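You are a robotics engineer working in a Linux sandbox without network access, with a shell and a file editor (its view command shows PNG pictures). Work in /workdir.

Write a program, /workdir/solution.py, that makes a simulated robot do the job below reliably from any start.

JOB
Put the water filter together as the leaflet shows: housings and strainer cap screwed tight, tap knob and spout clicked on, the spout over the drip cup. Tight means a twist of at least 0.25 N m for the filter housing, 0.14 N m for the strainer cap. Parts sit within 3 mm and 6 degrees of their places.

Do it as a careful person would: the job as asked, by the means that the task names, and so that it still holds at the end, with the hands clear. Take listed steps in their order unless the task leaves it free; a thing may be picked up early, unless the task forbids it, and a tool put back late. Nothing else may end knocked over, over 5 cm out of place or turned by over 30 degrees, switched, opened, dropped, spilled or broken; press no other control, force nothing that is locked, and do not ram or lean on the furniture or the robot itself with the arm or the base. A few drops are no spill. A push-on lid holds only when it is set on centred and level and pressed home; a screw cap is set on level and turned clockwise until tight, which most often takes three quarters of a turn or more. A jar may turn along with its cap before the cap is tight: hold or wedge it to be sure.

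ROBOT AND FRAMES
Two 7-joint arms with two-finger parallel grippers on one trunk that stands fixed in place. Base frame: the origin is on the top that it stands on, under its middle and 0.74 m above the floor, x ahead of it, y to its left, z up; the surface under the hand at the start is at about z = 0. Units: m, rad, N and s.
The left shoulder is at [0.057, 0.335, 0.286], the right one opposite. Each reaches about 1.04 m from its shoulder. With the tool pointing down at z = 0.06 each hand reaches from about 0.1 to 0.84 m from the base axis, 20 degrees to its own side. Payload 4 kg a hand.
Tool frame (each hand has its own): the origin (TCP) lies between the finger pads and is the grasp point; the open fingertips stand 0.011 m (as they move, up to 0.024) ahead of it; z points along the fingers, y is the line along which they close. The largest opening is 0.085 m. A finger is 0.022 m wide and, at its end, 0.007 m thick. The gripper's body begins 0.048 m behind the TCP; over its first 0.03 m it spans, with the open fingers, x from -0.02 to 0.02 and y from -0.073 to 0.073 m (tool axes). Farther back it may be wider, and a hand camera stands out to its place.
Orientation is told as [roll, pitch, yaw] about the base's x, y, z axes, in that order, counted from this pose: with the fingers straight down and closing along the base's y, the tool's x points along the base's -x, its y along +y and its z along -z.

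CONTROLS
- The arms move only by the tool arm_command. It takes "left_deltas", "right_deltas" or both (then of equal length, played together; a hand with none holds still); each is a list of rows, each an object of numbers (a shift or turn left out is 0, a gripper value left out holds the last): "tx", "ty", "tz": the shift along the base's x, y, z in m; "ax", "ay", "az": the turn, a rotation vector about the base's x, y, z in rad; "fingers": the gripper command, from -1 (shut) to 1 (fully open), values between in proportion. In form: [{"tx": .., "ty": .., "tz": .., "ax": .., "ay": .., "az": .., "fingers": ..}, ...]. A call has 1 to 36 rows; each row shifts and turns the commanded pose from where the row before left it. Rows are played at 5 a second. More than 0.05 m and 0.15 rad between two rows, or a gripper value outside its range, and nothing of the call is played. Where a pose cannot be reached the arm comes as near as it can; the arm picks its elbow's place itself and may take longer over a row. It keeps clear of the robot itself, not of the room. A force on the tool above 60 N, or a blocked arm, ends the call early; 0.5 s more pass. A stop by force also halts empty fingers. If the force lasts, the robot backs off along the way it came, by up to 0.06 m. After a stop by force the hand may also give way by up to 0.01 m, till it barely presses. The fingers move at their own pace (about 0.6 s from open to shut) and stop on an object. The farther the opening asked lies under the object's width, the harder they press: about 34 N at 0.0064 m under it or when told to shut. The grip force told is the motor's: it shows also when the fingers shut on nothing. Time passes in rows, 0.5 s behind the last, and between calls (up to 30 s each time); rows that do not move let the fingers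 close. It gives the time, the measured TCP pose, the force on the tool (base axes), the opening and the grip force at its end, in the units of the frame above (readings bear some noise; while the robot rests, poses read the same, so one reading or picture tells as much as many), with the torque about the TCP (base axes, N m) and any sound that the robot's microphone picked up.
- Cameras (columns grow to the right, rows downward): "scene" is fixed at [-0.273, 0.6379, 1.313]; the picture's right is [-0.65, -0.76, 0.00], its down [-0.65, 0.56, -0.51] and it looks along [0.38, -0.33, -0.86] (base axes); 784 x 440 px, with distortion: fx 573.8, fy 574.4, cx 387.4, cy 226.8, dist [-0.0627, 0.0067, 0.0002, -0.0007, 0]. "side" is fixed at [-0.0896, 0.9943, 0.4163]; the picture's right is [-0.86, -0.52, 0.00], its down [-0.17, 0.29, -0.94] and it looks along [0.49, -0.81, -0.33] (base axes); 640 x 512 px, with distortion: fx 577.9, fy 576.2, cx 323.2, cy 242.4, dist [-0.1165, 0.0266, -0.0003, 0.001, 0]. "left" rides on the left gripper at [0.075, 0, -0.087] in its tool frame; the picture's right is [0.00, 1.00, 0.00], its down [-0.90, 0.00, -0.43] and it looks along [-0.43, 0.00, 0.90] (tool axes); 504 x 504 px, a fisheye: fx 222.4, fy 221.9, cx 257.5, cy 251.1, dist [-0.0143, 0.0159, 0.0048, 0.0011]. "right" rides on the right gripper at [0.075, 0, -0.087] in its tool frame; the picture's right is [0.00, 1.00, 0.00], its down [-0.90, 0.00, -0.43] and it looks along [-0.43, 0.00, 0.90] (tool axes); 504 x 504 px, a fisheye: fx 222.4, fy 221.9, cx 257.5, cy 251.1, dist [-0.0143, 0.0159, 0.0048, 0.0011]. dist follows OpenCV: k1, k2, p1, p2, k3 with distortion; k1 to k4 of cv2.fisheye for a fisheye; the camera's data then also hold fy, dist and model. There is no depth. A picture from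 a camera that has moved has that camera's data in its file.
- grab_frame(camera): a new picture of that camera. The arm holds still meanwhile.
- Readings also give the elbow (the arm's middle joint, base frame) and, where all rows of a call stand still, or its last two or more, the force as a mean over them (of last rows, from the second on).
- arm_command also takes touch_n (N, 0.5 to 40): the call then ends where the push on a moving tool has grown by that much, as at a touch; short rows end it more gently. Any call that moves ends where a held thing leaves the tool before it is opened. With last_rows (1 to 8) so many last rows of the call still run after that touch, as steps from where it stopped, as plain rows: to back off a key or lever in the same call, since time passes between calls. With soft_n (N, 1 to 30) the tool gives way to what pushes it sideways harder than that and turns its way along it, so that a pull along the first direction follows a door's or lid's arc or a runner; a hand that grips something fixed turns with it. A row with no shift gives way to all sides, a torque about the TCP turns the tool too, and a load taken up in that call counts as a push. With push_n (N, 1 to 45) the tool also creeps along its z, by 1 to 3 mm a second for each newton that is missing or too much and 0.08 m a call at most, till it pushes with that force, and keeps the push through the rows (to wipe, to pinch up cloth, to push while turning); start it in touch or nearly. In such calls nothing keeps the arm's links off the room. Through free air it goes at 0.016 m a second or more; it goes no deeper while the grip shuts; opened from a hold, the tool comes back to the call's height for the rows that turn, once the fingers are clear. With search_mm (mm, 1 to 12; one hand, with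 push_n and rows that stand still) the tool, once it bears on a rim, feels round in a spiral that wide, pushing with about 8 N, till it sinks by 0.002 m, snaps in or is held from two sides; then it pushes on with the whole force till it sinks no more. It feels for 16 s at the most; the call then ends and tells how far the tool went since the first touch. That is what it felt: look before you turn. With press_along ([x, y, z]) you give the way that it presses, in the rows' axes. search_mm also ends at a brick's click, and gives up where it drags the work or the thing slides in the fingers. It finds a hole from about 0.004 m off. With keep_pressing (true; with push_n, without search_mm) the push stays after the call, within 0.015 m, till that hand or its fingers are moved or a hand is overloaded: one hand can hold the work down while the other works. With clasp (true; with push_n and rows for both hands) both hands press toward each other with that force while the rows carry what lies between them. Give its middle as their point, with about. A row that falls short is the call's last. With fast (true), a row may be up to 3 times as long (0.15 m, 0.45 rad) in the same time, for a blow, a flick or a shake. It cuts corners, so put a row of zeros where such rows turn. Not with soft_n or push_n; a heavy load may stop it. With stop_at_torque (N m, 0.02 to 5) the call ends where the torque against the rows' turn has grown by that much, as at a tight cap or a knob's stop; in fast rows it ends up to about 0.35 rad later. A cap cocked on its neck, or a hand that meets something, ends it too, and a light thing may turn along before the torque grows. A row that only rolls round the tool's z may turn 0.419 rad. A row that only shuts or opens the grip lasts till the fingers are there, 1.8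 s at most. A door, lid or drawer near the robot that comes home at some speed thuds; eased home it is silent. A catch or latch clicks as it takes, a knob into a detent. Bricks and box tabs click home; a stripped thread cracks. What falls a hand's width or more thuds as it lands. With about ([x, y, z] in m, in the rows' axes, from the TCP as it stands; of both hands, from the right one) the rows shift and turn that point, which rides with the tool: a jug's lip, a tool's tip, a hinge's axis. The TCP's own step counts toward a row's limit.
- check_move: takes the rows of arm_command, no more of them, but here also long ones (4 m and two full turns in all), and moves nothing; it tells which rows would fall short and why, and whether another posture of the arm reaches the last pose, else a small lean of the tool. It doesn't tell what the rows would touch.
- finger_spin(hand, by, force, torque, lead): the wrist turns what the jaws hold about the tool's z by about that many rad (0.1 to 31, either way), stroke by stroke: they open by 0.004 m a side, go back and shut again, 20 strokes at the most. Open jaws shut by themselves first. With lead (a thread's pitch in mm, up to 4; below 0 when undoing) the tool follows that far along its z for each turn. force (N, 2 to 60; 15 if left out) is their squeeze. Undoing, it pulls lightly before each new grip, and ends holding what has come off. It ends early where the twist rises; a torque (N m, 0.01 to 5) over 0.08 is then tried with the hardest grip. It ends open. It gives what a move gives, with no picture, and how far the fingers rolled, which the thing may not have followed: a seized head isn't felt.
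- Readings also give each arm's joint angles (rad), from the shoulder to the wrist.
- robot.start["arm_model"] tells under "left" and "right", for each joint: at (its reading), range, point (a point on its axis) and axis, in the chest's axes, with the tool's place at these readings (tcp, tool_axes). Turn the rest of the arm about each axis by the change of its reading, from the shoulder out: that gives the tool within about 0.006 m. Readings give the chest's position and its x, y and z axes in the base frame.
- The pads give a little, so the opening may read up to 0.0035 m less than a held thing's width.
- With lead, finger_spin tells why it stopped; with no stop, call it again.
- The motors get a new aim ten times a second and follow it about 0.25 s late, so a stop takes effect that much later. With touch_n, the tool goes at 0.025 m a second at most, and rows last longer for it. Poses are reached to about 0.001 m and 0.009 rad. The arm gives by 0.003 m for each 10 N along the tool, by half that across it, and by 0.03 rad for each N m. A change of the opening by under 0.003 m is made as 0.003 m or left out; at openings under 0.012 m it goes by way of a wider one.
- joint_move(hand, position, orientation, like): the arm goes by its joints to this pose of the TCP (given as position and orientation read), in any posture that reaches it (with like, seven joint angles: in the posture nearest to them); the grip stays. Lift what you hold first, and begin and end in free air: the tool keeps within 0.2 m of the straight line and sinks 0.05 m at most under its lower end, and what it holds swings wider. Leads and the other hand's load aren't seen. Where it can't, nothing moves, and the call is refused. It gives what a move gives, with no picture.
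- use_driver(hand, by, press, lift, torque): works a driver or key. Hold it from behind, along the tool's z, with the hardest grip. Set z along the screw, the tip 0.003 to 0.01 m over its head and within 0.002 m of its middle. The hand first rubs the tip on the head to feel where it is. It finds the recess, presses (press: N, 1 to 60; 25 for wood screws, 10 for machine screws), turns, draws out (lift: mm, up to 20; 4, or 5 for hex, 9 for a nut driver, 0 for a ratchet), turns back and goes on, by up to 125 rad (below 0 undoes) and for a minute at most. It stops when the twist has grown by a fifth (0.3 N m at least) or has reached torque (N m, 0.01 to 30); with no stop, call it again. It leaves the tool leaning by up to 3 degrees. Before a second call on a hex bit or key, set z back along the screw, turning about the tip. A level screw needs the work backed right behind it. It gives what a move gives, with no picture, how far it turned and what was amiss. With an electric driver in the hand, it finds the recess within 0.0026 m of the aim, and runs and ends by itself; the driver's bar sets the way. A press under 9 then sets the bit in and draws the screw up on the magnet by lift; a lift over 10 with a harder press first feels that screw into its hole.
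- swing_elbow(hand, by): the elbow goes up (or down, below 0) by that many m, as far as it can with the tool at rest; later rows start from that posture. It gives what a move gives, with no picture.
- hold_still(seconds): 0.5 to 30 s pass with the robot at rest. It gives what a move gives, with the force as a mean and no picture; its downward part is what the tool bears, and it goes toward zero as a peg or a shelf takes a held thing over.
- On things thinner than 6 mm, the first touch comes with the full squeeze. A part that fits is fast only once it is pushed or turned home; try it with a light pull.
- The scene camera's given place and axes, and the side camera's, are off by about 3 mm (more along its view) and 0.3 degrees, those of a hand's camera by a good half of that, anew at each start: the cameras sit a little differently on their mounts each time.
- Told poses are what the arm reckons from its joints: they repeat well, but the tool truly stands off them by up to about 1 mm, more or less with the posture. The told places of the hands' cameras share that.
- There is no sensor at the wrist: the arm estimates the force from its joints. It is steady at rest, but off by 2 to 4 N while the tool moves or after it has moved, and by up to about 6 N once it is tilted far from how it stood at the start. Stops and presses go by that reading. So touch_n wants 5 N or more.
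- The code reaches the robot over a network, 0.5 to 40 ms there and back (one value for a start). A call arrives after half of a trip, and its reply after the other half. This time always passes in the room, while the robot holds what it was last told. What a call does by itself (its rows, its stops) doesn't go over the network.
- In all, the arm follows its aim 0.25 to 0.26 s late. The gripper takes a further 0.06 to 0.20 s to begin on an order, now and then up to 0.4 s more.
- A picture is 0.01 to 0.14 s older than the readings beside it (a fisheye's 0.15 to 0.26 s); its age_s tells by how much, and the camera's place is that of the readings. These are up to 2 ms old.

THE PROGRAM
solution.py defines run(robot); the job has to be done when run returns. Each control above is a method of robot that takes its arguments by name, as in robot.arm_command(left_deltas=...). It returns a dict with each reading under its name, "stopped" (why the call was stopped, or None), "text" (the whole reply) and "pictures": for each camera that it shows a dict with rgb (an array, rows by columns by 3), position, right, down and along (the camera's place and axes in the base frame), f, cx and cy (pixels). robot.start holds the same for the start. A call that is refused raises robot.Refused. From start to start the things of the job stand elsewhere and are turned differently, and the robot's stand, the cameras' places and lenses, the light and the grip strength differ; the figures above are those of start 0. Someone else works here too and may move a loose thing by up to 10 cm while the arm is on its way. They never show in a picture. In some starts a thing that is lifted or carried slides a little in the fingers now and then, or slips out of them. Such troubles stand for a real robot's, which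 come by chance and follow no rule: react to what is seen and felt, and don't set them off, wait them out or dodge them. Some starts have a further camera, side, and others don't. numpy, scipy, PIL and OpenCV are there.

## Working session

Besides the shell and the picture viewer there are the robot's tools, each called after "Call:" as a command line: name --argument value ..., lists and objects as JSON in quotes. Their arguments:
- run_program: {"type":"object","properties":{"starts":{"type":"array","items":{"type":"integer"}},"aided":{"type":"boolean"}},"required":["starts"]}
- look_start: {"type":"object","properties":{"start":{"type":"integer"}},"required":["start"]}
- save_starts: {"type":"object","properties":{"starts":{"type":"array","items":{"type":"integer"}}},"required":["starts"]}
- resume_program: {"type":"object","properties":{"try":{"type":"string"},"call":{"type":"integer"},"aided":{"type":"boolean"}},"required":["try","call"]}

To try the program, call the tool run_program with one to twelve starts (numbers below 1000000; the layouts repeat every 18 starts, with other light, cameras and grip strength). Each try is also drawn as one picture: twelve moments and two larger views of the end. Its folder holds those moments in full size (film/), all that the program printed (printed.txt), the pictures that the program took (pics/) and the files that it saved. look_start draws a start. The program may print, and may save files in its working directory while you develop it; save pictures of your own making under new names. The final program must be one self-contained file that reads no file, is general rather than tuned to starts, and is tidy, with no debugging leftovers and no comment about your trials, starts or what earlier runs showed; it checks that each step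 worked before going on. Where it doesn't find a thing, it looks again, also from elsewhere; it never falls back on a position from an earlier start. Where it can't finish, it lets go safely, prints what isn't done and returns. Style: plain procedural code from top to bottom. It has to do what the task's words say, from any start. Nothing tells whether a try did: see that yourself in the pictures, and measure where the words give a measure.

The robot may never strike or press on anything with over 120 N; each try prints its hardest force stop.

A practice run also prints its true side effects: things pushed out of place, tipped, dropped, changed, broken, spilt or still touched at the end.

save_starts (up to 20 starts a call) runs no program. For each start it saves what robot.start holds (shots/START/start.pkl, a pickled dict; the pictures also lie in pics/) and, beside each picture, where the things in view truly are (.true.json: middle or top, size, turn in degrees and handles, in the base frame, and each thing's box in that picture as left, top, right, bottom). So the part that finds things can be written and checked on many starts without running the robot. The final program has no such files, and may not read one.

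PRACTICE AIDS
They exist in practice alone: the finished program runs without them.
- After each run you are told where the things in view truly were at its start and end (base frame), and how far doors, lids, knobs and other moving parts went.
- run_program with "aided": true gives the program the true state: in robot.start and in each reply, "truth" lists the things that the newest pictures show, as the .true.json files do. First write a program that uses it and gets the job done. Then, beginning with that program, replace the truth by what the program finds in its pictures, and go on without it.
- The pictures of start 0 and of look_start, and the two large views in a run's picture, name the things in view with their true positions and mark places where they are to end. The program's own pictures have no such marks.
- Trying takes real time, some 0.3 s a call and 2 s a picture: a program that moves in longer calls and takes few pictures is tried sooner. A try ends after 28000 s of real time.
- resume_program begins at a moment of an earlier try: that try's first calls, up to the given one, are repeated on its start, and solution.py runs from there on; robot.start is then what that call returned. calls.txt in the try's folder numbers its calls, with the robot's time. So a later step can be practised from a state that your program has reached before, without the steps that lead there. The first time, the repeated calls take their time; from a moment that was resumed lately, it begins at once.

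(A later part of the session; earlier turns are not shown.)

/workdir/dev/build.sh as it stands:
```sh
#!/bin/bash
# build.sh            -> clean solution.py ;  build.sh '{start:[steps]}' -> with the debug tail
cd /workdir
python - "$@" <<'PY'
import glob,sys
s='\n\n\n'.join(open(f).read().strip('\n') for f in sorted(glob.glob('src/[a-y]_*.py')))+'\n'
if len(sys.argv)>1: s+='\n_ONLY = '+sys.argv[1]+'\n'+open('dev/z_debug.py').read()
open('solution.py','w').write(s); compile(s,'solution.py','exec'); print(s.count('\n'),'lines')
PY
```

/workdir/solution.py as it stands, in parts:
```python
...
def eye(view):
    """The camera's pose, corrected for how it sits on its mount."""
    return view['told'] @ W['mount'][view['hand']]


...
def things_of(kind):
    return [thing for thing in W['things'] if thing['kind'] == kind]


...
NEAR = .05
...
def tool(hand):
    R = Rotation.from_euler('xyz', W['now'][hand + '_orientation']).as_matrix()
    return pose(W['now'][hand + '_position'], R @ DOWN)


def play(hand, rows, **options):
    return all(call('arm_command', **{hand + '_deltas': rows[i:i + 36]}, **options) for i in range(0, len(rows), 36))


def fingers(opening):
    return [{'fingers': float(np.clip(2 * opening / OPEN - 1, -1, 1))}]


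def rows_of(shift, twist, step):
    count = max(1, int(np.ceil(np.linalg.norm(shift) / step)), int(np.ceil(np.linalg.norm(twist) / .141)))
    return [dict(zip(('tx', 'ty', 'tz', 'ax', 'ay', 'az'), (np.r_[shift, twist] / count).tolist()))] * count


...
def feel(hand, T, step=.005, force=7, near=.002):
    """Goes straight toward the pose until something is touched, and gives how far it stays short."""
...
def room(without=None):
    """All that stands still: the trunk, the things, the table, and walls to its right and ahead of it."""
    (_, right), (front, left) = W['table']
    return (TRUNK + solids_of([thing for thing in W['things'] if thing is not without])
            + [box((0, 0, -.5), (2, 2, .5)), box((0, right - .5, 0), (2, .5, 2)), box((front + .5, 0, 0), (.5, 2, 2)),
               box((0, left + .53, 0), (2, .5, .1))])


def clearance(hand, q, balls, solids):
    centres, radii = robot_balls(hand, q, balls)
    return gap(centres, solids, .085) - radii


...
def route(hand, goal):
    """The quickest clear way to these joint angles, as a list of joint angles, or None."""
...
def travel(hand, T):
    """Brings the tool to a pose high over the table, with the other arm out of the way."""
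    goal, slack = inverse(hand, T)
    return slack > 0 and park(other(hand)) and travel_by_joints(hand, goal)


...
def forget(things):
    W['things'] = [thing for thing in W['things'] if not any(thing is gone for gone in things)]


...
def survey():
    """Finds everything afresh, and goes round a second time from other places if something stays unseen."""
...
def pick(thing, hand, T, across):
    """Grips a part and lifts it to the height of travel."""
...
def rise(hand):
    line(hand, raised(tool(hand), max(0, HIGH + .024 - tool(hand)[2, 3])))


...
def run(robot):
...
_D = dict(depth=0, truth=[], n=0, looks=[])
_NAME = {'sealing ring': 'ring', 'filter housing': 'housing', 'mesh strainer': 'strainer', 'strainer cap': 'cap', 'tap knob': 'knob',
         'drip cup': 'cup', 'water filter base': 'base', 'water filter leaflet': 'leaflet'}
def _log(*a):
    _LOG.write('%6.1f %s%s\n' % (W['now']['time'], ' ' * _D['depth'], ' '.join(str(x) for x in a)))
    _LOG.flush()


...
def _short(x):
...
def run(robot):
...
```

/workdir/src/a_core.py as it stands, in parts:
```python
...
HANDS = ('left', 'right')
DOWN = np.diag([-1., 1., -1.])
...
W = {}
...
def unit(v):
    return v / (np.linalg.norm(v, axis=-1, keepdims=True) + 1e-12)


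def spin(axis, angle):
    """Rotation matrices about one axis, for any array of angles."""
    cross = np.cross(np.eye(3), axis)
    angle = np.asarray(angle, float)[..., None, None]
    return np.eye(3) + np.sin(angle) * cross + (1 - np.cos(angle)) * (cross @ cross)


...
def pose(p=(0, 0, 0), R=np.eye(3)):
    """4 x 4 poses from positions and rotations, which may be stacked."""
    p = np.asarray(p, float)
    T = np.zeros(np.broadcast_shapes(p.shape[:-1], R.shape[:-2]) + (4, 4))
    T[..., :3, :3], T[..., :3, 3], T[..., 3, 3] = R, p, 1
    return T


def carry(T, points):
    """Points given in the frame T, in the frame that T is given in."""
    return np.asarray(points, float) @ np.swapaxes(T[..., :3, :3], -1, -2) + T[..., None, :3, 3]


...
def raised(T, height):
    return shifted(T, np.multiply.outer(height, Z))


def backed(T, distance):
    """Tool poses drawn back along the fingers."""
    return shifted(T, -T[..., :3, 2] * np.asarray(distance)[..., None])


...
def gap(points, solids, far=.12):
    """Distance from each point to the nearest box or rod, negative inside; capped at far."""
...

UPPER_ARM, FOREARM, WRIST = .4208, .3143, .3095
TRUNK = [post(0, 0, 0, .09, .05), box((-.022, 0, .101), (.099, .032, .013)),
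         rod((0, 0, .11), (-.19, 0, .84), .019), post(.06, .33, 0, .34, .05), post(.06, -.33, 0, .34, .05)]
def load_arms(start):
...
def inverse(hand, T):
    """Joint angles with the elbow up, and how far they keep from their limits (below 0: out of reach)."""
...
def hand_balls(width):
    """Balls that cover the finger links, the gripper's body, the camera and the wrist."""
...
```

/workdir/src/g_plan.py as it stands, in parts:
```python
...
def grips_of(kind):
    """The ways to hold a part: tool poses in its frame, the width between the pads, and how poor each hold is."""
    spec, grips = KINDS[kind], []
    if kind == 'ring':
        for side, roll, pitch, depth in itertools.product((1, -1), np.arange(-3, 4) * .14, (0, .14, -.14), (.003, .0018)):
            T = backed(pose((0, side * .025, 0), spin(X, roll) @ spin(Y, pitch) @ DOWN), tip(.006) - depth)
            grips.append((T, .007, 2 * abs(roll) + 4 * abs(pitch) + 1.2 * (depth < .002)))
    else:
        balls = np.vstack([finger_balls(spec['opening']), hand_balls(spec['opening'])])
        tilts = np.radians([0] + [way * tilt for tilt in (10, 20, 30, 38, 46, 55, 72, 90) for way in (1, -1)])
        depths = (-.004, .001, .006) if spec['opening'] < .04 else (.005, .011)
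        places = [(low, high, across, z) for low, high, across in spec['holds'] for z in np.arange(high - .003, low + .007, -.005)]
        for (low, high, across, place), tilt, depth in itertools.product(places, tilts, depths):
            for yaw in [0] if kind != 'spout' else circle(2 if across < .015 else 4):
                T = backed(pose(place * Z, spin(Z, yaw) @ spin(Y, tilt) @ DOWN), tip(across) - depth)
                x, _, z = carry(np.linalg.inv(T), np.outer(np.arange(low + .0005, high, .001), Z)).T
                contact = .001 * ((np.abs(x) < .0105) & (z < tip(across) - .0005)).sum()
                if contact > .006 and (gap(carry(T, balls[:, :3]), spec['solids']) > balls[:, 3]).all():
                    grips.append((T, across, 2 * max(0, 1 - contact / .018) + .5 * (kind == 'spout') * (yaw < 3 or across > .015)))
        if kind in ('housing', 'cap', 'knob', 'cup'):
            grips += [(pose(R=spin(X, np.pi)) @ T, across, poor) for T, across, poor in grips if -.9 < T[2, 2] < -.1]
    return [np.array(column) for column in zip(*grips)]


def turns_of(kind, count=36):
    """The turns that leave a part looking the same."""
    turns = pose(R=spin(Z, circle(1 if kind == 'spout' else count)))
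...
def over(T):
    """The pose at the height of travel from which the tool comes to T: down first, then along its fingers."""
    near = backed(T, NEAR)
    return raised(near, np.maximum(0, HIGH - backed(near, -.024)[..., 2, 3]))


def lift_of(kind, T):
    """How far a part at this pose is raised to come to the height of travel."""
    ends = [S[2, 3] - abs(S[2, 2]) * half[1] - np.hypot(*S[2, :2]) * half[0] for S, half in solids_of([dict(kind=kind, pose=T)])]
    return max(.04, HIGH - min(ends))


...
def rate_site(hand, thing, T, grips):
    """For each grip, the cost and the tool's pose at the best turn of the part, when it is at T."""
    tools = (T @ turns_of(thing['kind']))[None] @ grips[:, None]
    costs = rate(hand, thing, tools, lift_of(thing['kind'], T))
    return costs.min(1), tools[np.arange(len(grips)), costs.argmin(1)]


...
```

```bash
cd /workdir; grep -h "HEARD snap\|HEARD click" runs/019_start*/log.txt | cut -c1-220
python - <<'EOF'
import re
p='/workdir/src/g_plan.py'; s=open(p).read()

s=s.replace('''                if contact > .006 and (gap(carry(T, balls[:, :3]), spec['solids']) > balls[:, 3]).all():
                    grips.append((T, across, 2 * max(0, 1 - contact / .018) + .5 * (kind == 'spout') * (yaw < 3 or across > .015)))
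''','''                if contact > .006 and (gap(carry(T, balls[:, :3]), spec['solids']) > balls[:, 3]).all():
                    grips.append((T, across, 2 * max(0, 1 - contact / .018) + .5 * (kind == 'spout') * (yaw < 3 or across > .015)))
''')

s=s.replace('''        if kind in ('housing', 'cap', 'knob', 'cup'):
            grips += [(pose(R=spin(X, np.pi)) @ T, across, poor) for T, across, poor in grips if -.9 < T[2, 2] < -.1]
    return [np.array(column) for column in zip(*grips)]
''','''        if kind in ('housing', 'cap', 'knob', 'cup'):
            grips += [(pose(R=spin(X, np.pi)) @ T, across, poor) for T, across, poor in grips if -.9 < T[2, 2] < -.1]
    tools, widths, poor = [np.array(column) for column in zip(*grips)]
    # A long part that the camera sees end on may swing in the fingers unnoticed.
    end_on = np.maximum(0, 1 - np.arccos(np.abs(unit(carry(tools, [CAMERA])[:, 0])[:, 2])) / .35)
    return tools, widths, poor + 2 * end_on * (spec.get('half', 0) > .04)
''')
open(p,'w').write(s)

p='/workdir/src/a_core.py'; s=open(p).read()
s=s.replace('''UPPER_ARM, FOREARM, WRIST = .4208, .3143, .3095
''','''UPPER_ARM, FOREARM, WRIST, CAMERA = .4208, .3143, .3095, (.075, 0, -.087)
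''')
open(p,'w').write(s)
EOF
cat > dev/x_drop.py <<'EOF'


# ---- experiment: drop parts, survey, close looks, drag tests
def _true(kind):
    return [t for t in _D['all'].values() if _NAME.get(t['name'], t['name']) == kind]


_look = look


def look(hand):
    v = _look(hand)
    for t in _D['truth']:
        _D.setdefault('all', {})[(t['name'], tuple(np.round(t['centre'], 2)))] = t
    return v


def _run(robot):
    W.clear()
    W.update(robot=robot, now=robot.start, things=[], gone=[], failed=[], hand='left', calibrated=set(),
             mount={hand: np.eye(4) for hand in HANDS}, table=np.array([(-.1, -.6), (.66, .42)]))
    load_arms(robot.start)
    rng = np.random.default_rng(_START)
    for hand in HANDS:
        play(hand, fingers(0) + rows_of(max(0, .33 - tool(hand)[2, 3]) * Z, 0 * Z, .03))
    survey()
    kinds = ['spout', 'cap', 'knob', 'cup', 'strainer', 'ring', ['sediment', 'carbon', 'mineral'][_START % 3] + ' cartridge', 'housing']
    used = []
    for kind in kinds:
        flip = kind in ('cap', 'knob', 'cup') and rng.random() < .75
        for thing in things_of(kind):
            grips, widths, poor = grips_of(kind)
            if flip:
                poor = poor + 4 * (grips[:, 2, 2] < -.72)
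            picks = {h: rate_site(h, thing, thing['pose'], grips) for h in HANDS}
            hand = min(HANDS, key=lambda h: (picks[h][0] + poor).min() + .5 * (h != W['hand']))
            i = (picks[hand][0] + poor).argmin()
            if np.isfinite(picks[hand][0][i]):
                break
        else:
            continue
        if not pick(thing, hand, picks[hand][1][i], widths[i]):
            continue
        for _ in range(300):
            u = rng.random()
            if u < .35:
                p = carry(W['base']['pose'], [rng.uniform((-.17, -.08, 0), (.17, .08, 0))])[0]
            elif u < .55:
                p = carry(things_of('tray')[rng.integers(2)]['pose'], [rng.uniform((-.15, -.12, 0), (.15, .12, 0))])[0]
            else:
                p = rng.uniform((.17, -.55, 0), (.45, W['table'][1, 1] - .15, 0))
            tilt = rng.uniform(.85, 1.02) if flip else rng.uniform(0, .5)
            R = spin(Z, rng.uniform(0, 6.28)) @ spin(Y, tilt * rng.choice([-1, 1])) @ DOWN
            T = pose(p, R)
            P = T @ thing['held']
            T = raised(T, lift_of(kind, P))
            if flip and P[2, 2] > -.1 and _ < 200:
                continue
            if inverse(hand, T)[1] > .1 and all(np.linalg.norm(p - q) > .09 for q in used) and route(hand, inverse(hand, T)[0]) is not None:
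                break
        travel(hand, T)
        used.append(p)
        _log('DROP', kind, _short(tool(hand) @ thing['held']), flip)
        play(hand, fingers(.08))
        forget([thing])
        rise(hand)
    _D['all'] = {}
    _log('AFTER', len(_D['looks']))
    survey()
    _log('CLOSE', len(_D['looks']))
    for t in [t for kind in ('spout', 'cap', 'knob', 'cup') for t in _true(kind)[:1]]:
        _log('TRUE', t)
        c = np.array(t['centre'])
        for _ in range(100):
            hand = HANDS[int(rng.random() < .5 - 2 * c[1])]
            T = pose(c + .02 * Z, spin(Z, rng.uniform(0, 6.28)) @ spin(Y, rng.choice([0, 0, .6, -.6])) @ DOWN)
            if min(inverse(hand, over(T))[1], inverse(hand, backed(T, NEAR))[1]) > .1 and \
                    clearance(hand, inverse(hand, backed(T, NEAR))[0], hand_balls(.05), room()).min() > .01:
                if travel(hand, over(T)):
                    play(hand, fingers(.05))
                    look(hand)
                    feel(hand, backed(T, NEAR))
                    look(hand)
                    rise(hand)
                    break
EOF
dev/build.sh "{'limit':1200}"; cat dev/x_drop.py >> solution.py; python -c "compile(open('/workdir/solution.py').read(),'s','exec')"
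```

```text
1350.8    #751 arm_c l 6x[0. 0. 0. 0. 0. 0.] {'push_n': 24, 'press_along': [0, 0, -1]} -> [ 274.5 -212.3   68.4] F [-3.7  4.6 23.7] Tz 0.40 w 31.2  HEARD snap
1443.7    #811 arm_c r 6x[0. 0. 0. 0. 0. 0.] {'push_n': 24, 'press_along': [0, 0, -1]} -> [ 407.  -239.6  147.7] F [-2.3  0.  23.1] Tz 0.15 w 10.0  HEARD snap
1504.7    #804 arm_c r 6x[0. 0. 0. 0. 0. 0.] {'push_n': 24, 'press_along': [0, 0, -1]} -> [ 310.3 -181.7   68.7] F [-5.3 -4.  24.5] Tz 0.16 w 31.4  HEARD snap
1212.2    #668 arm_c r 6x[0. 0. 0. 0. 0. 0.] {'push_n': 24, 'press_along': [0, 0, -1]} -> [ 287.7 -174.2   69.1] F [-5.2 -1.9 23.1] Tz 0.20 w 31.6  HEARD snap
1296.2    #724 arm_c r 6x[0. 0. 0. 0. 0. 0.] {'push_n': 24, 'press_along': [0, 0, -1]} -> [ 380.5 -265.1  148.3] F [-1.8 -3.8 23.8] Tz 0.27 w 10.0  HEARD snap
1598 lines
```

Call:
run_program --starts '[0,1,3,4,5,6,7,9,10,11,13,14]' --aided true

```text
start 0: the program ran to its end; ended at 478 s after 230 calls; force stops 0; side effects: none; picture: runs/020_start0/film.png
truly, at the start (base frame, m): water filter base middle [0.334, 0.061, 0.029], turned -79.0 degrees; sealing ring middle [0.25, 0.46, 0.015], turned -90.0 degrees; sediment cartridge middle [0.382, 0.346, 0.052], turned -55.0 degrees; sealing ring middle [0.25, 0.372, 0.015], turned -90.0 degrees; carbon cartridge middle [0.413, -0.25, 0.052], turned 2.0 degrees; sealing ring middle [0.228, -0.208, 0.015], turned -85.0 degrees; mineral cartridge middle [0.4, 0.455, 0.052], turned -56.0 degrees; mesh strainer middle [0.392, 0.526, 0.016], turned -93.0 degrees; drip cup middle [0.55, -0.222, 0.012], turned 90.0 degrees; filter housing middle [0.586, 0.382, 0.027], turned -34.0 degrees; filter housing middle [0.138, 0.477, 0.027], turned -111.0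 degrees; filter housing middle [0.383, -0.453, 0.027], turned -33.0 degrees; strainer cap middle [0.179, 0.16, 0.015], turned 72.0 degrees; spout middle [0.389, -0.31, 0.071], turned -85.0 degrees; tap knob middle [0.366, -0.262, 0.015], turned 9.0 degrees; water filter leaflet middle [0.603, 0.064, 0.133], turned -89.0 degrees
truly, at the end (base frame, m): water filter base middle [0.334, 0.061, 0.029], turned -79.0 degrees; sealing ring middle [0.25, 0.46, 0.015], turned -90.0 degrees; sediment cartridge middle [0.409, 0.489, 0.058], turned 131.0 degrees; sealing ring middle [0.25, 0.373, 0.015], turned -89.0 degrees; carbon cartridge middle [0.413, -0.25, 0.052], turned 2.0 degrees; sealing ring middle [0.232, -0.213, 0.015], turned -85.0 degrees; mineral cartridge middle [0.4, 0.455, 0.052], turned -56.0 degrees; mesh strainer middle [0.476, -0.183, 0.009], turned -116.0 degrees; drip cup middle [0.317, -0.146, 0.023], turned 171.0 degrees; filter housing middle [0.586, 0.382, 0.027], turned -34.0 degrees; filter housing middle [0.13, -0.29, 0.027], turned 48.0 degrees; filter housing middle [0.383, -0.453, 0.027], turned -33.0 degrees; strainer cap middle [0.169, 0.217, 0.015], turned 72.0 degrees; spout middle [0.232, 0.055, 0.01], turned -36.0 degrees; tap knob middle [0.288, 0.399, 0.02], turned 95.0 degrees; spout tray middle [0.324, -0.255, 0.011], turned -85.0 degrees
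sim 478 s, cpu 53 s, 185 MB, 230 calls

start 1: the program ran to its end; ended at 557 s after 263 calls; force stops 0; side effects: filter spout was dropped, not set down; filter sediment housing was dropped, not set down; filter carbon was dropped, not set down; picture: runs/020_start1/film.png
truly, at the start (base frame, m): water filter base middle [0.35, 0.067, 0.029], turned -92.0 degrees; sealing ring middle [0.248, 0.452, 0.015], turned -93.0 degrees; sediment cartridge middle [0.312, 0.388, 0.052], turned 48.0 degrees; sealing ring middle [0.243, 0.364, 0.015], turned -93.0 degrees; carbon cartridge middle [0.285, -0.382, 0.052], turned 104.0 degrees; sealing ring middle [0.256, -0.239, 0.015], turned -89.0 degrees; mineral cartridge middle [0.19, 0.547, 0.048], turned 38.0 degrees; mesh strainer middle [0.173, 0.455, 0.008], turned -114.0 degrees; drip cup middle [0.176, -0.005, 0.012], turned -17.0 degrees; filter housing middle [0.295, 0.579, 0.027], turned 141.0 degrees; filter housing middle [0.58, 0.353, 0.027], turned 75.0 degrees; filter housing middle [0.153, -0.177, 0.027], turned -89.0 degrees; strainer cap middle [0.176, 0.138, 0.015], turned -67.0 degrees; spout middle [0.411, -0.351, 0.071], turned -89.0 degrees; tap knob middle [0.328, -0.282, 0.015], turned 17.0 degrees; water filter leaflet middle [0.592, 0.06, 0.133], turned -90.0 degrees
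truly, at the end (base frame, m): water filter base middle [0.35, 0.067, 0.029], turned -92.0 degrees; sealing ring middle [0.248, 0.452, 0.015], turned -93.0 degrees; sediment cartridge middle [0.312, 0.388, 0.052], turned 48.0 degrees; sealing ring middle [0.243, 0.364, 0.015], turned -93.0 degrees; carbon cartridge middle [0.409, 0.378, 0.021], turned -170.0 degrees; sealing ring middle [0.378, 0.049, 0.05], turned 78.0 degrees; mineral cartridge middle [0.19, 0.547, 0.048], turned 38.0 degrees; mesh strainer middle [0.173, 0.455, 0.008], turned -114.0 degrees; drip cup middle [0.206, -0.058, 0.012], turned -16.0 degrees; filter housing middle [0.106, -0.016, 0.027], turned 0.0 degrees; filter housing middle [0.58, 0.353, 0.027], turned 75.0 degrees; filter housing middle [0.153, -0.177, 0.027], turned -89.0 degrees; strainer cap middle [0.255, 0.214, 0.018], turned 67.0 degrees; spout middle [0.277, -0.216, 0.013], turned 58.0 degrees; tap knob middle [0.335, -0.283, 0.015], turned 12.0 degrees; spout tray middle [0.349, -0.292, 0.011], turned -89.0 degrees
sim 557 s, cpu 58 s, 189 MB, 263 calls

start 3: the program ran to its end; ended at 596 s after 271 calls; force stops 0; side effects: filter strainer on the floor; filter strainer cap on the floor; picture: runs/020_start3/film.png
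truly, at the start (base frame, m): water filter base middle [0.343, -0.148, 0.029], turned -87.0 degrees; sealing ring middle [0.242, 0.25, 0.015], turned -88.0 degrees; sediment cartridge middle [0.343, 0.197, 0.052], turned -175.0 degrees; sealing ring middle [0.245, 0.162, 0.015], turned -88.0 degrees; carbon cartridge middle [0.202, -0.227, 0.048], turned -155.0 degrees; sealing ring middle [0.25, -0.415, 0.015], turned -90.0 degrees; mineral cartridge middle [0.174, -0.12, 0.048], turned -4.0 degrees; mesh strainer middle [0.454, 0.096, 0.02], turned -42.0 degrees; drip cup middle [0.299, -0.541, 0.016], turned -115.0 degrees; filter housing middle [0.211, 0.367, 0.027], turned -34.0 degrees; filter housing middle [0.384, 0.37, 0.027], turned -1.0 degrees; filter housing middle [0.31, -0.665, 0.027], turned -14.0 degrees; strainer cap middle [0.406, 0.257, 0.019], turned -25.0 degrees; spout middle [0.403, -0.53, 0.071], turned -90.0 degrees; tap knob middle [0.371, -0.467, 0.015], turned 4.0 degrees; water filter leaflet middle [0.603, -0.087, 0.133], turned -89.0 degrees
truly, at the end (base frame, m): water filter base middle [0.343, -0.148, 0.029], turned -87.0 degrees; sealing ring middle [0.242, 0.25, 0.015], turned -88.0 degrees; sediment cartridge middle [0.403, -0.414, 0.021], turned 1.0 degrees; sealing ring middle [0.273, -0.526, 0.007], turned -3.0 degrees; carbon cartridge middle [0.202, -0.227, 0.048], turned -155.0 degrees; sealing ring middle [0.25, -0.415, 0.015], turned -90.0 degrees; mineral cartridge middle [0.174, -0.12, 0.048], turned -4.0 degrees; mesh strainer middle [-0.824, -0.417, -0.731], turned 140.0 degrees; drip cup middle [0.711, 0.197, 0.024], turned -37.0 degrees; filter housing middle [0.3, 0.048, 0.027], turned 93.0 degrees;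 filter housing middle [0.384, 0.37, 0.027], turned -1.0 degrees; filter housing middle [0.31, -0.665, 0.027], turned -14.0 degrees; strainer cap middle [-0.279, 2.428, -0.722], turned -112.0 degrees; spout middle [0.279, -0.05, 0.029], turned -61.0 degrees; tap knob middle [0.236, -0.127, 0.011], turned -89.0 degrees; water filter leaflet middle [0.603, -0.087, 0.133], turned -89.0 degrees
sim 596 s, cpu 75 s, 193 MB, 271 calls

start 4: the program ran to its end; ended at 512 s after 245 calls; force stops 0; side effects: none; picture: runs/020_start4/film.png
truly, at the start (base frame, m): water filter base middle [0.287, -0.172, 0.029], turned -88.0 degrees; sealing ring middle [0.193, 0.249, 0.015], turned -91.0 degrees; sediment cartridge middle [0.284, 0.172, 0.052], turned -91.0 degrees; sealing ring middle [0.191, 0.161, 0.015], turned -91.0 degrees; carbon cartridge middle [0.213, -0.635, 0.052], turned 150.0 degrees; sealing ring middle [0.175, -0.502, 0.015], turned -87.0 degrees; mineral cartridge middle [0.108, -0.032, 0.048], turned 41.0 degrees; mesh strainer middle [0.521, 0.227, 0.016], turned 33.0 degrees; drip cup middle [0.557, -0.558, 0.012], turned 136.0 degrees; filter housing middle [0.282, 0.347, 0.027], turned 170.0 degrees; filter housing middle [0.323, 0.256, 0.031], turned 153.0 degrees; filter housing middle [0.357, -0.541, 0.031], turned -171.0 degrees; strainer cap middle [0.162, -0.123, 0.015], turned 49.0 degrees; spout middle [0.334, -0.608, 0.071], turned -87.0 degrees; tap knob middle [0.263, -0.508, 0.015], turned -161.0 degrees; water filter leaflet middle [0.516, -0.204, 0.133], turned -89.0 degrees
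truly, at the end (base frame, m): water filter base middle [0.287, -0.172, 0.029], turned -88.0 degrees; sealing ring middle [0.195, 0.246, 0.015], turned -95.0 degrees; sediment cartridge middle [0.284, 0.172, 0.052], turned -91.0 degrees; sealing ring middle [0.191, 0.16, 0.015], turned -90.0 degrees; carbon cartridge middle [0.445, 0.139, 0.048], turned -5.0 degrees; sealing ring middle [0.175, -0.502, 0.015], turned -87.0 degrees; mineral cartridge middle [0.108, -0.032, 0.048], turned 41.0 degrees; mesh strainer middle [0.184, 0.2, 0.012], turned 70.0 degrees; drip cup middle [0.397, -0.269, 0.012], turned -145.0 degrees; filter housing middle [0.232, 0.357, 0.027], turned 170.0 degrees; filter housing middle [0.328, 0.222, 0.031], turned -82.0 degrees; filter housing middle [0.357, -0.54, 0.031], turned -171.0 degrees; strainer cap middle [0.178, 0.33, 0.018], turned 6.0 degrees; spout middle [0.241, -0.28, 0.028], turned -129.0 degrees; tap knob middle [0.085, -0.079, 0.011], turned -20.0 degrees; water filter leaflet middle [0.516, -0.204, 0.133], turned -89.0 degrees
sim 512 s, cpu 54 s, 187 MB, 245 calls

start 5: the program ran to its end; ended at 504 s after 238 calls; force stops 0; side effects: none; picture: runs/020_start5/film.png
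truly, at the start (base frame, m): water filter base middle [0.342, -0.14, 0.029], turned -90.0 degrees; sealing ring middle [0.25, 0.26, 0.015], turned -90.0 degrees; sediment cartridge middle [0.354, 0.216, 0.052], turned 34.0 degrees; sealing ring middle [0.25, 0.172, 0.015], turned -90.0 degrees; carbon cartridge middle [0.187, -0.337, 0.048], turned -14.0 degrees; sealing ring middle [0.258, -0.449, 0.015], turned -91.0 degrees; mineral cartridge middle [0.087, 0.029, 0.048], turned 20.0 degrees; mesh strainer middle [0.552, 0.222, 0.016], turned 22.0 degrees; drip cup middle [0.166, -0.228, 0.012], turned -89.0 degrees; filter housing middle [0.156, -0.06, 0.027], turned 177.0 degrees; filter housing middle [0.406, 0.225, 0.031], turned -143.0 degrees; filter housing middle [0.438, -0.48, 0.031], turned -177.0 degrees; strainer cap middle [0.451, 0.131, 0.019], turned 32.0 degrees; spout middle [0.409, -0.567, 0.071], turned -91.0 degrees; tap knob middle [0.361, -0.505, 0.015], turned -114.0 degrees; water filter leaflet middle [0.595, -0.13, 0.133], turned -91.0 degrees
truly, at the end (base frame, m): water filter base middle [0.342, -0.14, 0.029], turned -90.0 degrees; sealing ring middle [0.25, 0.26, 0.015], turned -90.0 degrees; sediment cartridge middle [0.354, 0.216, 0.052], turned 34.0 degrees; sealing ring middle [0.353, 0.067, 0.01], turned -75.0 degrees; carbon cartridge middle [0.187, -0.337, 0.048], turned -14.0 degrees; sealing ring middle [0.258, -0.449, 0.015], turned -91.0 degrees; mineral cartridge middle [0.087, 0.029, 0.048], turned 20.0 degrees; mesh strainer middle [0.213, 0.243, 0.015], turned -34.0 degrees; drip cup middle [0.166, -0.227, 0.012], turned -79.0 degrees; filter housing middle [0.15, -0.044, 0.027], turned 86.0 degrees; filter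 housing middle [0.406, 0.225, 0.031], turned -143.0 degrees; filter housing middle [0.232, -0.074, 0.027], turned 176.0 degrees; strainer cap middle [0.196, -0.267, 0.015], turned -78.0 degrees; spout middle [0.346, -0.062, 0.065], turned 56.0 degrees; tap knob middle [0.324, -0.477, 0.015], turned 176.0 degrees; spout tray middle [0.349, -0.506, 0.011], turned -91.0 degrees
sim 504 s, cpu 53 s, 181 MB, 238 calls

start 6: the program ran to its end; ended at 497 s after 239 calls; force stops 0; side effects: none; picture: runs/020_start6/film.png
truly, at the start (base frame, m): water filter base middle [0.295, -0.163, 0.029], turned 178.0 degrees; sealing ring middle [0.25, 0.26, 0.015], turned -90.0 degrees; sediment cartridge middle [0.319, 0.213, 0.052], turned 40.0 degrees; sealing ring middle [0.25, 0.172, 0.015], turned -90.0 degrees; carbon cartridge middle [0.267, -0.495, 0.052], turned 45.0 degrees; sealing ring middle [0.25, -0.415, 0.015], turned -90.0 degrees; mineral cartridge middle [0.43, 0.12, 0.052], turned 162.0 degrees; mesh strainer middle [0.392, -0.021, 0.016], turned -121.0 degrees; drip cup middle [0.556, -0.521, 0.012], turned 163.0 degrees; filter housing middle [0.408, 0.373, 0.027], turned 172.0 degrees; filter housing middle [0.302, 0.0, 0.027], turned 125.0 degrees; filter housing middle [0.383, -0.67, 0.027], turned 39.0 degrees; strainer cap middle [0.3, 0.376, 0.015], turned 3.0 degrees; spout middle [0.403, -0.53, 0.071], turned -90.0 degrees; tap knob middle [0.336, -0.418, 0.015], turned 12.0 degrees; water filter leaflet middle [0.592, -0.14, 0.133], turned -90.0 degrees
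truly, at the end (base frame, m): water filter base middle [0.295, -0.163, 0.029], turned 178.0 degrees; sealing ring middle [0.25, 0.259, 0.02], turned -90.0 degrees; sediment cartridge middle [0.218, 0.033, 0.017], turned 52.0 degrees; sealing ring middle [0.248, 0.169, 0.015], turned -90.0 degrees; carbon cartridge middle [0.267, -0.495, 0.052], turned 45.0 degrees; sealing ring middle [0.25, -0.415, 0.015], turned -90.0 degrees; mineral cartridge middle [0.43, 0.12, 0.052], turned 162.0 degrees; mesh strainer middle [0.366, -0.064, 0.009], turned -159.0 degrees; drip cup middle [0.562, -0.535, 0.012], turned 166.0 degrees; filter housing middle [0.408, 0.373, 0.027], turned 172.0 degrees; filter housing middle [0.306, 0.003, 0.027], turned 35.0 degrees; filter housing middle [0.271, 0.219, 0.031], turned -86.0 degrees; strainer cap middle [0.445, -0.342, 0.018], turned 88.0 degrees; spout middle [0.275, -0.591, 0.011], turned 10.0 degrees; tap knob middle [0.439, 0.211, 0.02], turned 143.0 degrees; spout tray middle [0.342, -0.47, 0.011], turned -90.0 degrees
sim 497 s, cpu 53 s, 185 MB, 239 calls

start 7: the program ran to its end; ended at 578 s after 277 calls; force stops 0; side effects: filter sediment housing was dropped, not set down; filter spout was dropped, not set down; filter carbon was dropped, not set down; picture: runs/020_start7/film.png
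truly, at the start (base frame, m): water filter base middle [0.289, -0.021, 0.029], turned 90.0 degrees; sealing ring middle [0.25, 0.36, 0.015], turned -90.0 degrees; sediment cartridge middle [0.331, 0.316, 0.052], turned -77.0 degrees; sealing ring middle [0.25, 0.272, 0.015], turned -90.0 degrees; carbon cartridge middle [0.222, -0.431, 0.052], turned 64.0 degrees; sealing ring middle [0.246, -0.308, 0.015], turned -89.0 degrees; mineral cartridge middle [0.443, 0.084, 0.048], turned 3.0 degrees; mesh strainer middle [0.472, 0.455, 0.016], turned -25.0 degrees; drip cup middle [0.319, -0.502, 0.012], turned 93.0 degrees; filter housing middle [0.076, 0.152, 0.027], turned 64.0 degrees; filter housing middle [0.405, 0.264, 0.031], turned 2.0 degrees; filter housing middle [0.333, -0.303, 0.031], turned -102.0 degrees; strainer cap middle [0.376, 0.479, 0.015], turned 58.0 degrees; spout middle [0.401, -0.419, 0.071], turned -89.0 degrees; tap knob middle [0.289, -0.422, 0.015], turned 147.0 degrees; water filter leaflet middle [0.604, -0.071, 0.133], turned -89.0 degrees
truly, at the end (base frame, m): water filter base middle [0.289, -0.021, 0.029], turned 90.0 degrees; sealing ring middle [0.25, 0.36, 0.015], turned -90.0 degrees; sediment cartridge middle [0.331, 0.316, 0.052], turned -77.0 degrees; sealing ring middle [0.25, 0.272, 0.015], turned -90.0 degrees; carbon cartridge middle [0.284, 0.481, 0.017], turned -5.0 degrees; sealing ring middle [0.246, -0.308, 0.015], turned -89.0 degrees; mineral cartridge middle [0.443, 0.084, 0.048], turned 3.0 degrees; mesh strainer middle [0.491, 0.015, 0.008], turned 152.0 degrees; drip cup middle [0.491, -0.261, 0.019], turned 151.0 degrees; filter housing middle [0.098, -0.263, 0.026], turned 46.0 degrees; filter housing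 middle [0.401, 0.37, 0.031], turned -88.0 degrees; filter housing middle [0.334, -0.3, 0.031], turned -102.0 degrees; strainer cap middle [0.392, -0.219, 0.015], turned 89.0 degrees; spout middle [0.446, 0.166, 0.011], turned 47.0 degrees; tap knob middle [0.419, -0.039, 0.016], turned 178.0 degrees; water filter leaflet middle [0.604, -0.071, 0.133], turned -89.0 degrees
sim 578 s, cpu 65 s, 188 MB, 277 calls

start 9: the program ran to its end; ended at 550 s after 267 calls; force stops 0; side effects: none; picture: runs/020_start9/film.png
truly, at the start (base frame, m): water filter base middle [0.337, -0.167, 0.029], turned 91.0 degrees; sealing ring middle [0.25, 0.26, 0.015], turned -90.0 degrees; sediment cartridge middle [0.327, 0.168, 0.052], turned 170.0 degrees; sealing ring middle [0.25, 0.172, 0.015], turned -90.0 degrees; carbon cartridge middle [0.176, -0.253, 0.048], turned -171.0 degrees; sealing ring middle [0.25, -0.415, 0.015], turned -90.0 degrees; mineral cartridge middle [0.502, 0.229, 0.048], turned 78.0 degrees; mesh strainer middle [0.342, 0.039, 0.016], turned 174.0 degrees; drip cup middle [0.236, -0.495, 0.016], turned 31.0 degrees; filter housing middle [0.373, 0.372, 0.027], turned -167.0 degrees; filter housing middle [0.146, 0.026, 0.027], turned 112.0 degrees; filter housing middle [0.52, -0.643, 0.027], turned -56.0 degrees; strainer cap middle [0.173, -0.159, 0.015], turned -117.0 degrees; spout middle [0.403, -0.53, 0.071], turned -90.0 degrees; tap knob middle [0.342, -0.47, 0.015], turned -90.0 degrees; cartridge tray middle [0.342, 0.19, 0.006], turned -90.0 degrees
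truly, at the end (base frame, m): water filter base middle [0.337, -0.167, 0.029], turned 91.0 degrees; sealing ring middle [0.25, 0.26, 0.015], turned -90.0 degrees; sediment cartridge middle [0.279, -0.537, 0.021], turned 90.0 degrees; sealing ring middle [0.25, 0.172, 0.015], turned -90.0 degrees; carbon cartridge middle [0.176, -0.253, 0.048], turned -171.0 degrees; sealing ring middle [0.257, -0.416, 0.015], turned -106.0 degrees; mineral cartridge middle [0.502, 0.229, 0.048], turned 78.0 degrees; mesh strainer middle [0.424, -0.22, 0.008], turned 1.0 degrees; drip cup middle [0.351, -0.555, 0.028], turned 60.0 degrees; filter housing middle [0.373, 0.372, 0.027], turned -167.0 degrees; filter housing middle [0.146, 0.026, 0.027], turned 112.0 degrees; filter housing middle [0.378, -0.201, 0.063], turned 132.0 degrees; strainer cap middle [0.124, -0.138, 0.015], turned -117.0 degrees; spout middle [0.28, -0.079, 0.033], turned 110.0 degrees; tap knob middle [0.339, -0.472, 0.015], turned -89.0 degrees; spout tray middle [0.342, -0.471, 0.011], turned -90.0 degrees
sim 550 s, cpu 64 s, 198 MB, 267 calls

start 10: the program ran to its end; ended at 741 s after 350 calls; force stops 0; side effects: filter spout was dropped, not set down; filter carbon housing was dropped, not set down; filter carbon was dropped, not set down; picture: runs/020_start10/film.png
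truly, at the start (base frame, m): water filter base middle [0.29, -0.172, 0.029], turned 174.0 degrees; sealing ring middle [0.25, 0.26, 0.015], turned -90.0 degrees; sediment cartridge middle [0.342, 0.185, 0.052], turned -90.0 degrees; sealing ring middle [0.25, 0.172, 0.015], turned -90.0 degrees; carbon cartridge middle [0.276, -0.372, 0.048], turned 97.0 degrees; sealing ring middle [0.199, -0.46, 0.015], turned -80.0 degrees; mineral cartridge middle [0.256, -0.002, 0.048], turned 8.0 degrees; mesh strainer middle [0.29, 0.339, 0.016], turned 178.0 degrees; drip cup middle [0.348, -0.323, 0.012], turned 170.0 degrees; filter housing middle [0.452, 0.157, 0.031], turned -87.0 degrees; filter housing middle [0.356, 0.001, 0.027], turned 61.0 degrees; filter housing middle [0.406, -0.465, 0.031], turned 16.0 degrees; strainer cap middle [0.56, 0.302, 0.015], turned 148.0 degrees; spout middle [0.368, -0.548, 0.071], turned -80.0 degrees; tap knob middle [0.321, -0.471, 0.015], turned -123.0 degrees; water filter leaflet middle [0.589, -0.156, 0.133], turned -87.0 degrees
truly, at the end (base frame, m): water filter base middle [0.29, -0.172, 0.029], turned 174.0 degrees; sealing ring middle [0.25, 0.261, 0.015], turned -89.0 degrees; sediment cartridge middle [0.394, 0.232, 0.021], turned -23.0 degrees; sealing ring middle [0.289, 0.221, 0.007], turned 48.0 degrees; carbon cartridge middle [0.26, -0.634, 0.024], turned -175.0 degrees; sealing ring middle [0.198, -0.459, 0.015], turned -80.0 degrees; mineral cartridge middle [0.256, -0.002, 0.048], turned 8.0 degrees; mesh strainer middle [0.37, -0.129, 0.052], turned -166.0 degrees; drip cup middle [0.387, -0.387, 0.021], turned 119.0 degrees; filter housing middle [0.457, 0.157, 0.031], turned 2.0 degrees; filter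 housing middle [0.335, 0.104, 0.034], turned -32.0 degrees; filter housing middle [0.406, -0.465, 0.031], turned 16.0 degrees; strainer cap middle [0.475, -0.191, 0.015], turned -144.0 degrees; spout middle [0.309, 0.246, 0.016], turned -3.0 degrees; tap knob middle [0.215, -0.105, 0.047], turned 13.0 degrees; spout tray middle [0.298, -0.498, 0.011], turned -80.0 degrees
sim 741 s, cpu 110 s, 176 MB, 350 calls

start 11: the program ran to its end; ended at 580 s after 274 calls; force stops 0; side effects: filter carbon housing was dropped, not set down; filter spout was dropped, not set down; filter mineral was dropped, not set down; picture: runs/020_start11/film.png
truly, at the start (base frame, m): water filter base middle [0.335, -0.141, 0.029], turned -88.0 degrees; sealing ring middle [0.25, 0.26, 0.015], turned -90.0 degrees; sediment cartridge middle [0.334, 0.237, 0.052], turned 71.0 degrees; sealing ring middle [0.25, 0.172, 0.015], turned -90.0 degrees; carbon cartridge middle [0.538, -0.541, 0.048], turned -123.0 degrees; sealing ring middle [0.25, -0.415, 0.015], turned -90.0 degrees; mineral cartridge middle [0.412, 0.129, 0.052], turned -48.0 degrees; mesh strainer middle [0.442, 0.194, 0.02], turned -121.0 degrees; drip cup middle [0.11, -0.535, 0.012], turned 131.0 degrees; filter housing middle [0.59, 0.192, 0.027], turned 37.0 degrees; filter housing middle [0.423, 0.253, 0.031], turned -98.0 degrees; filter housing middle [0.159, -0.223, 0.027], turned -39.0 degrees; strainer cap middle [0.306, 0.386, 0.015], turned -47.0 degrees; spout middle [0.403, -0.53, 0.071], turned -90.0 degrees; tap knob middle [0.365, -0.473, 0.015], turned -81.0 degrees; cartridge tray middle [0.342, 0.19, 0.006], turned -90.0 degrees
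truly, at the end (base frame, m): water filter base middle [0.335, -0.141, 0.029], turned -88.0 degrees; sealing ring middle [0.25, 0.26, 0.015], turned -90.0 degrees; sediment cartridge middle [0.334, 0.237, 0.052], turned 71.0 degrees; sealing ring middle [0.148, -0.102, 0.003], turned 38.0 degrees; carbon cartridge middle [0.538, -0.541, 0.048], turned -123.0 degrees; sealing ring middle [0.25, -0.415, 0.015], turned -90.0 degrees; mineral cartridge middle [0.435, -0.085, 0.037], turned 165.0 degrees; mesh strainer middle [0.316, 0.135, 0.02], turned 6.0 degrees; drip cup middle [0.107, -0.551, 0.012], turned 133.0 degrees; filter housing middle [0.59, 0.192, 0.027], turned 37.0 degrees; filter housing middle [0.637, 0.725, 0.027], turned -109.0 degrees; filter housing middle [0.159, -0.223, 0.027], turned -39.0 degrees; strainer cap middle [0.392, 0.101, 0.019], turned -19.0 degrees; spout middle [0.44, -0.151, 0.033], turned -162.0 degrees; tap knob middle [0.319, -0.014, 0.052], turned -155.0 degrees; spout tray middle [0.342, -0.47, 0.011], turned -90.0 degrees
sim 580 s, cpu 76 s, 211 MB, 274 calls

start 13: the program ran to its end; ended at 543 s after 273 calls; force stops 0; side effects: none; picture: runs/020_start13/film.png
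truly, at the start (base frame, m): water filter base middle [0.342, -0.174, 0.029], turned -91.0 degrees; sealing ring middle [0.22, 0.201, 0.015], turned -92.0 degrees; sediment cartridge middle [0.294, 0.094, 0.052], turned 7.0 degrees; sealing ring middle [0.218, 0.113, 0.015], turned -92.0 degrees; carbon cartridge middle [0.226, -0.584, 0.052], turned -151.0 degrees; sealing ring middle [0.25, -0.465, 0.015], turned -90.0 degrees; mineral cartridge middle [0.411, 0.145, 0.052], turned -172.0 degrees; mesh strainer middle [0.249, 0.035, 0.02], turned 19.0 degrees; drip cup middle [0.598, -0.448, 0.012], turned 55.0 degrees; filter housing middle [0.451, 0.291, 0.027], turned -11.0 degrees; filter housing middle [0.139, -0.115, 0.027], turned -4.0 degrees; filter housing middle [0.388, -0.687, 0.027], turned 164.0 degrees; strainer cap middle [0.516, 0.143, 0.015], turned 35.0 degrees; spout middle [0.403, -0.58, 0.071], turned -90.0 degrees; tap knob middle [0.285, -0.521, 0.015], turned 1.0 degrees; water filter leaflet middle [0.606, -0.186, 0.133], turned -90.0 degrees
truly, at the end (base frame, m): water filter base middle [0.342, -0.174, 0.029], turned -91.0 degrees; sealing ring middle [0.22, 0.201, 0.015], turned -92.0 degrees; sediment cartridge middle [0.294, 0.094, 0.052], turned 7.0 degrees; sealing ring middle [0.443, -0.632, 0.013], turned -143.0 degrees; carbon cartridge middle [0.47, -0.144, 0.025], turned -105.0 degrees; sealing ring middle [0.25, -0.465, 0.015], turned -90.0 degrees; mineral cartridge middle [0.411, 0.145, 0.052], turned -172.0 degrees; mesh strainer middle [0.321, -0.562, 0.013], turned 60.0 degrees; drip cup middle [0.407, -0.256, 0.06], turned -32.0 degrees; filter housing middle [0.451, 0.291, 0.027], turned -11.0 degrees;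 filter housing middle [0.306, -0.142, 0.063], turned -3.0 degrees; filter housing middle [0.388, -0.687, 0.027], turned 164.0 degrees; strainer cap middle [0.539, 0.076, 0.015], turned 33.0 degrees; spout middle [0.398, -0.498, 0.014], turned 152.0 degrees; tap knob middle [0.269, 0.174, 0.015], turned 172.0 degrees; water filter leaflet middle [0.608, -0.186, 0.133], turned -90.0 degrees
sim 544 s, cpu 57 s, 192 MB, 273 calls

start 14: the program ran to its end; ended at 555 s after 259 calls; force stops 0; side effects: filter spout was dropped, not set down; filter mineral housing was dropped, not set down; filter mineral was dropped, not set down; picture: runs/020_start14/film.png
truly, at the start (base frame, m): water filter base middle [0.268, -0.213, 0.029], turned 74.0 degrees; sealing ring middle [0.193, 0.196, 0.015], turned -98.0 degrees; sediment cartridge middle [0.274, 0.109, 0.052], turned -98.0 degrees; sealing ring middle [0.181, 0.109, 0.015], turned -98.0 degrees; carbon cartridge middle [0.078, -0.439, 0.048], turned -49.0 degrees; sealing ring middle [0.23, -0.497, 0.015], turned -93.0 degrees; mineral cartridge middle [0.325, 0.342, 0.048], turned 110.0 degrees; mesh strainer middle [0.236, 0.023, 0.02], turned -131.0 degrees; drip cup middle [0.268, -0.62, 0.016], turned -118.0 degrees; filter housing middle [0.534, 0.135, 0.027], turned 60.0 degrees; filter housing middle [0.366, 0.116, 0.031], turned -129.0 degrees; filter housing middle [0.382, -0.558, 0.031], turned -168.0 degrees; strainer cap middle [0.372, 0.012, 0.019], turned -143.0 degrees; spout middle [0.375, -0.621, 0.071], turned -93.0 degrees; tap knob middle [0.328, -0.539, 0.015], turned -27.0 degrees; water filter leaflet middle [0.548, -0.21, 0.133], turned -88.0 degrees
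truly, at the end (base frame, m): water filter base middle [0.268, -0.213, 0.029], turned 74.0 degrees; sealing ring middle [0.193, 0.196, 0.015], turned -98.0 degrees; sediment cartridge middle [0.274, 0.109, 0.052], turned -98.0 degrees; sealing ring middle [0.426, -0.433, 0.009], turned -113.0 degrees; carbon cartridge middle [0.078, -0.439, 0.048], turned -49.0 degrees; sealing ring middle [0.23, -0.497, 0.015], turned -93.0 degrees; mineral cartridge middle [0.224, -0.23, 0.07], turned -73.0 degrees; mesh strainer middle [0.201, 0.044, 0.012], turned 130.0 degrees; drip cup middle [0.248, 0.36, 0.012], turned -68.0 degrees; filter housing middle [0.534, 0.135, 0.027], turned 60.0 degrees; filter housing middle [0.363, 0.119, 0.031], turned 142.0 degrees; filter housing middle [0.615, -0.489, 0.027], turned 12.0 degrees; strainer cap middle [0.372, 0.012, 0.019], turned -143.0 degrees; spout middle [0.19, -0.022, 0.015], turned 66.0 degrees; tap knob middle [0.431, -0.325, 0.011], turned 88.0 degrees; cartridge tray middle [0.275, 0.114, 0.006], turned -98.0 degrees
sim 555 s, cpu 68 s, 197 MB, 259 calls
```

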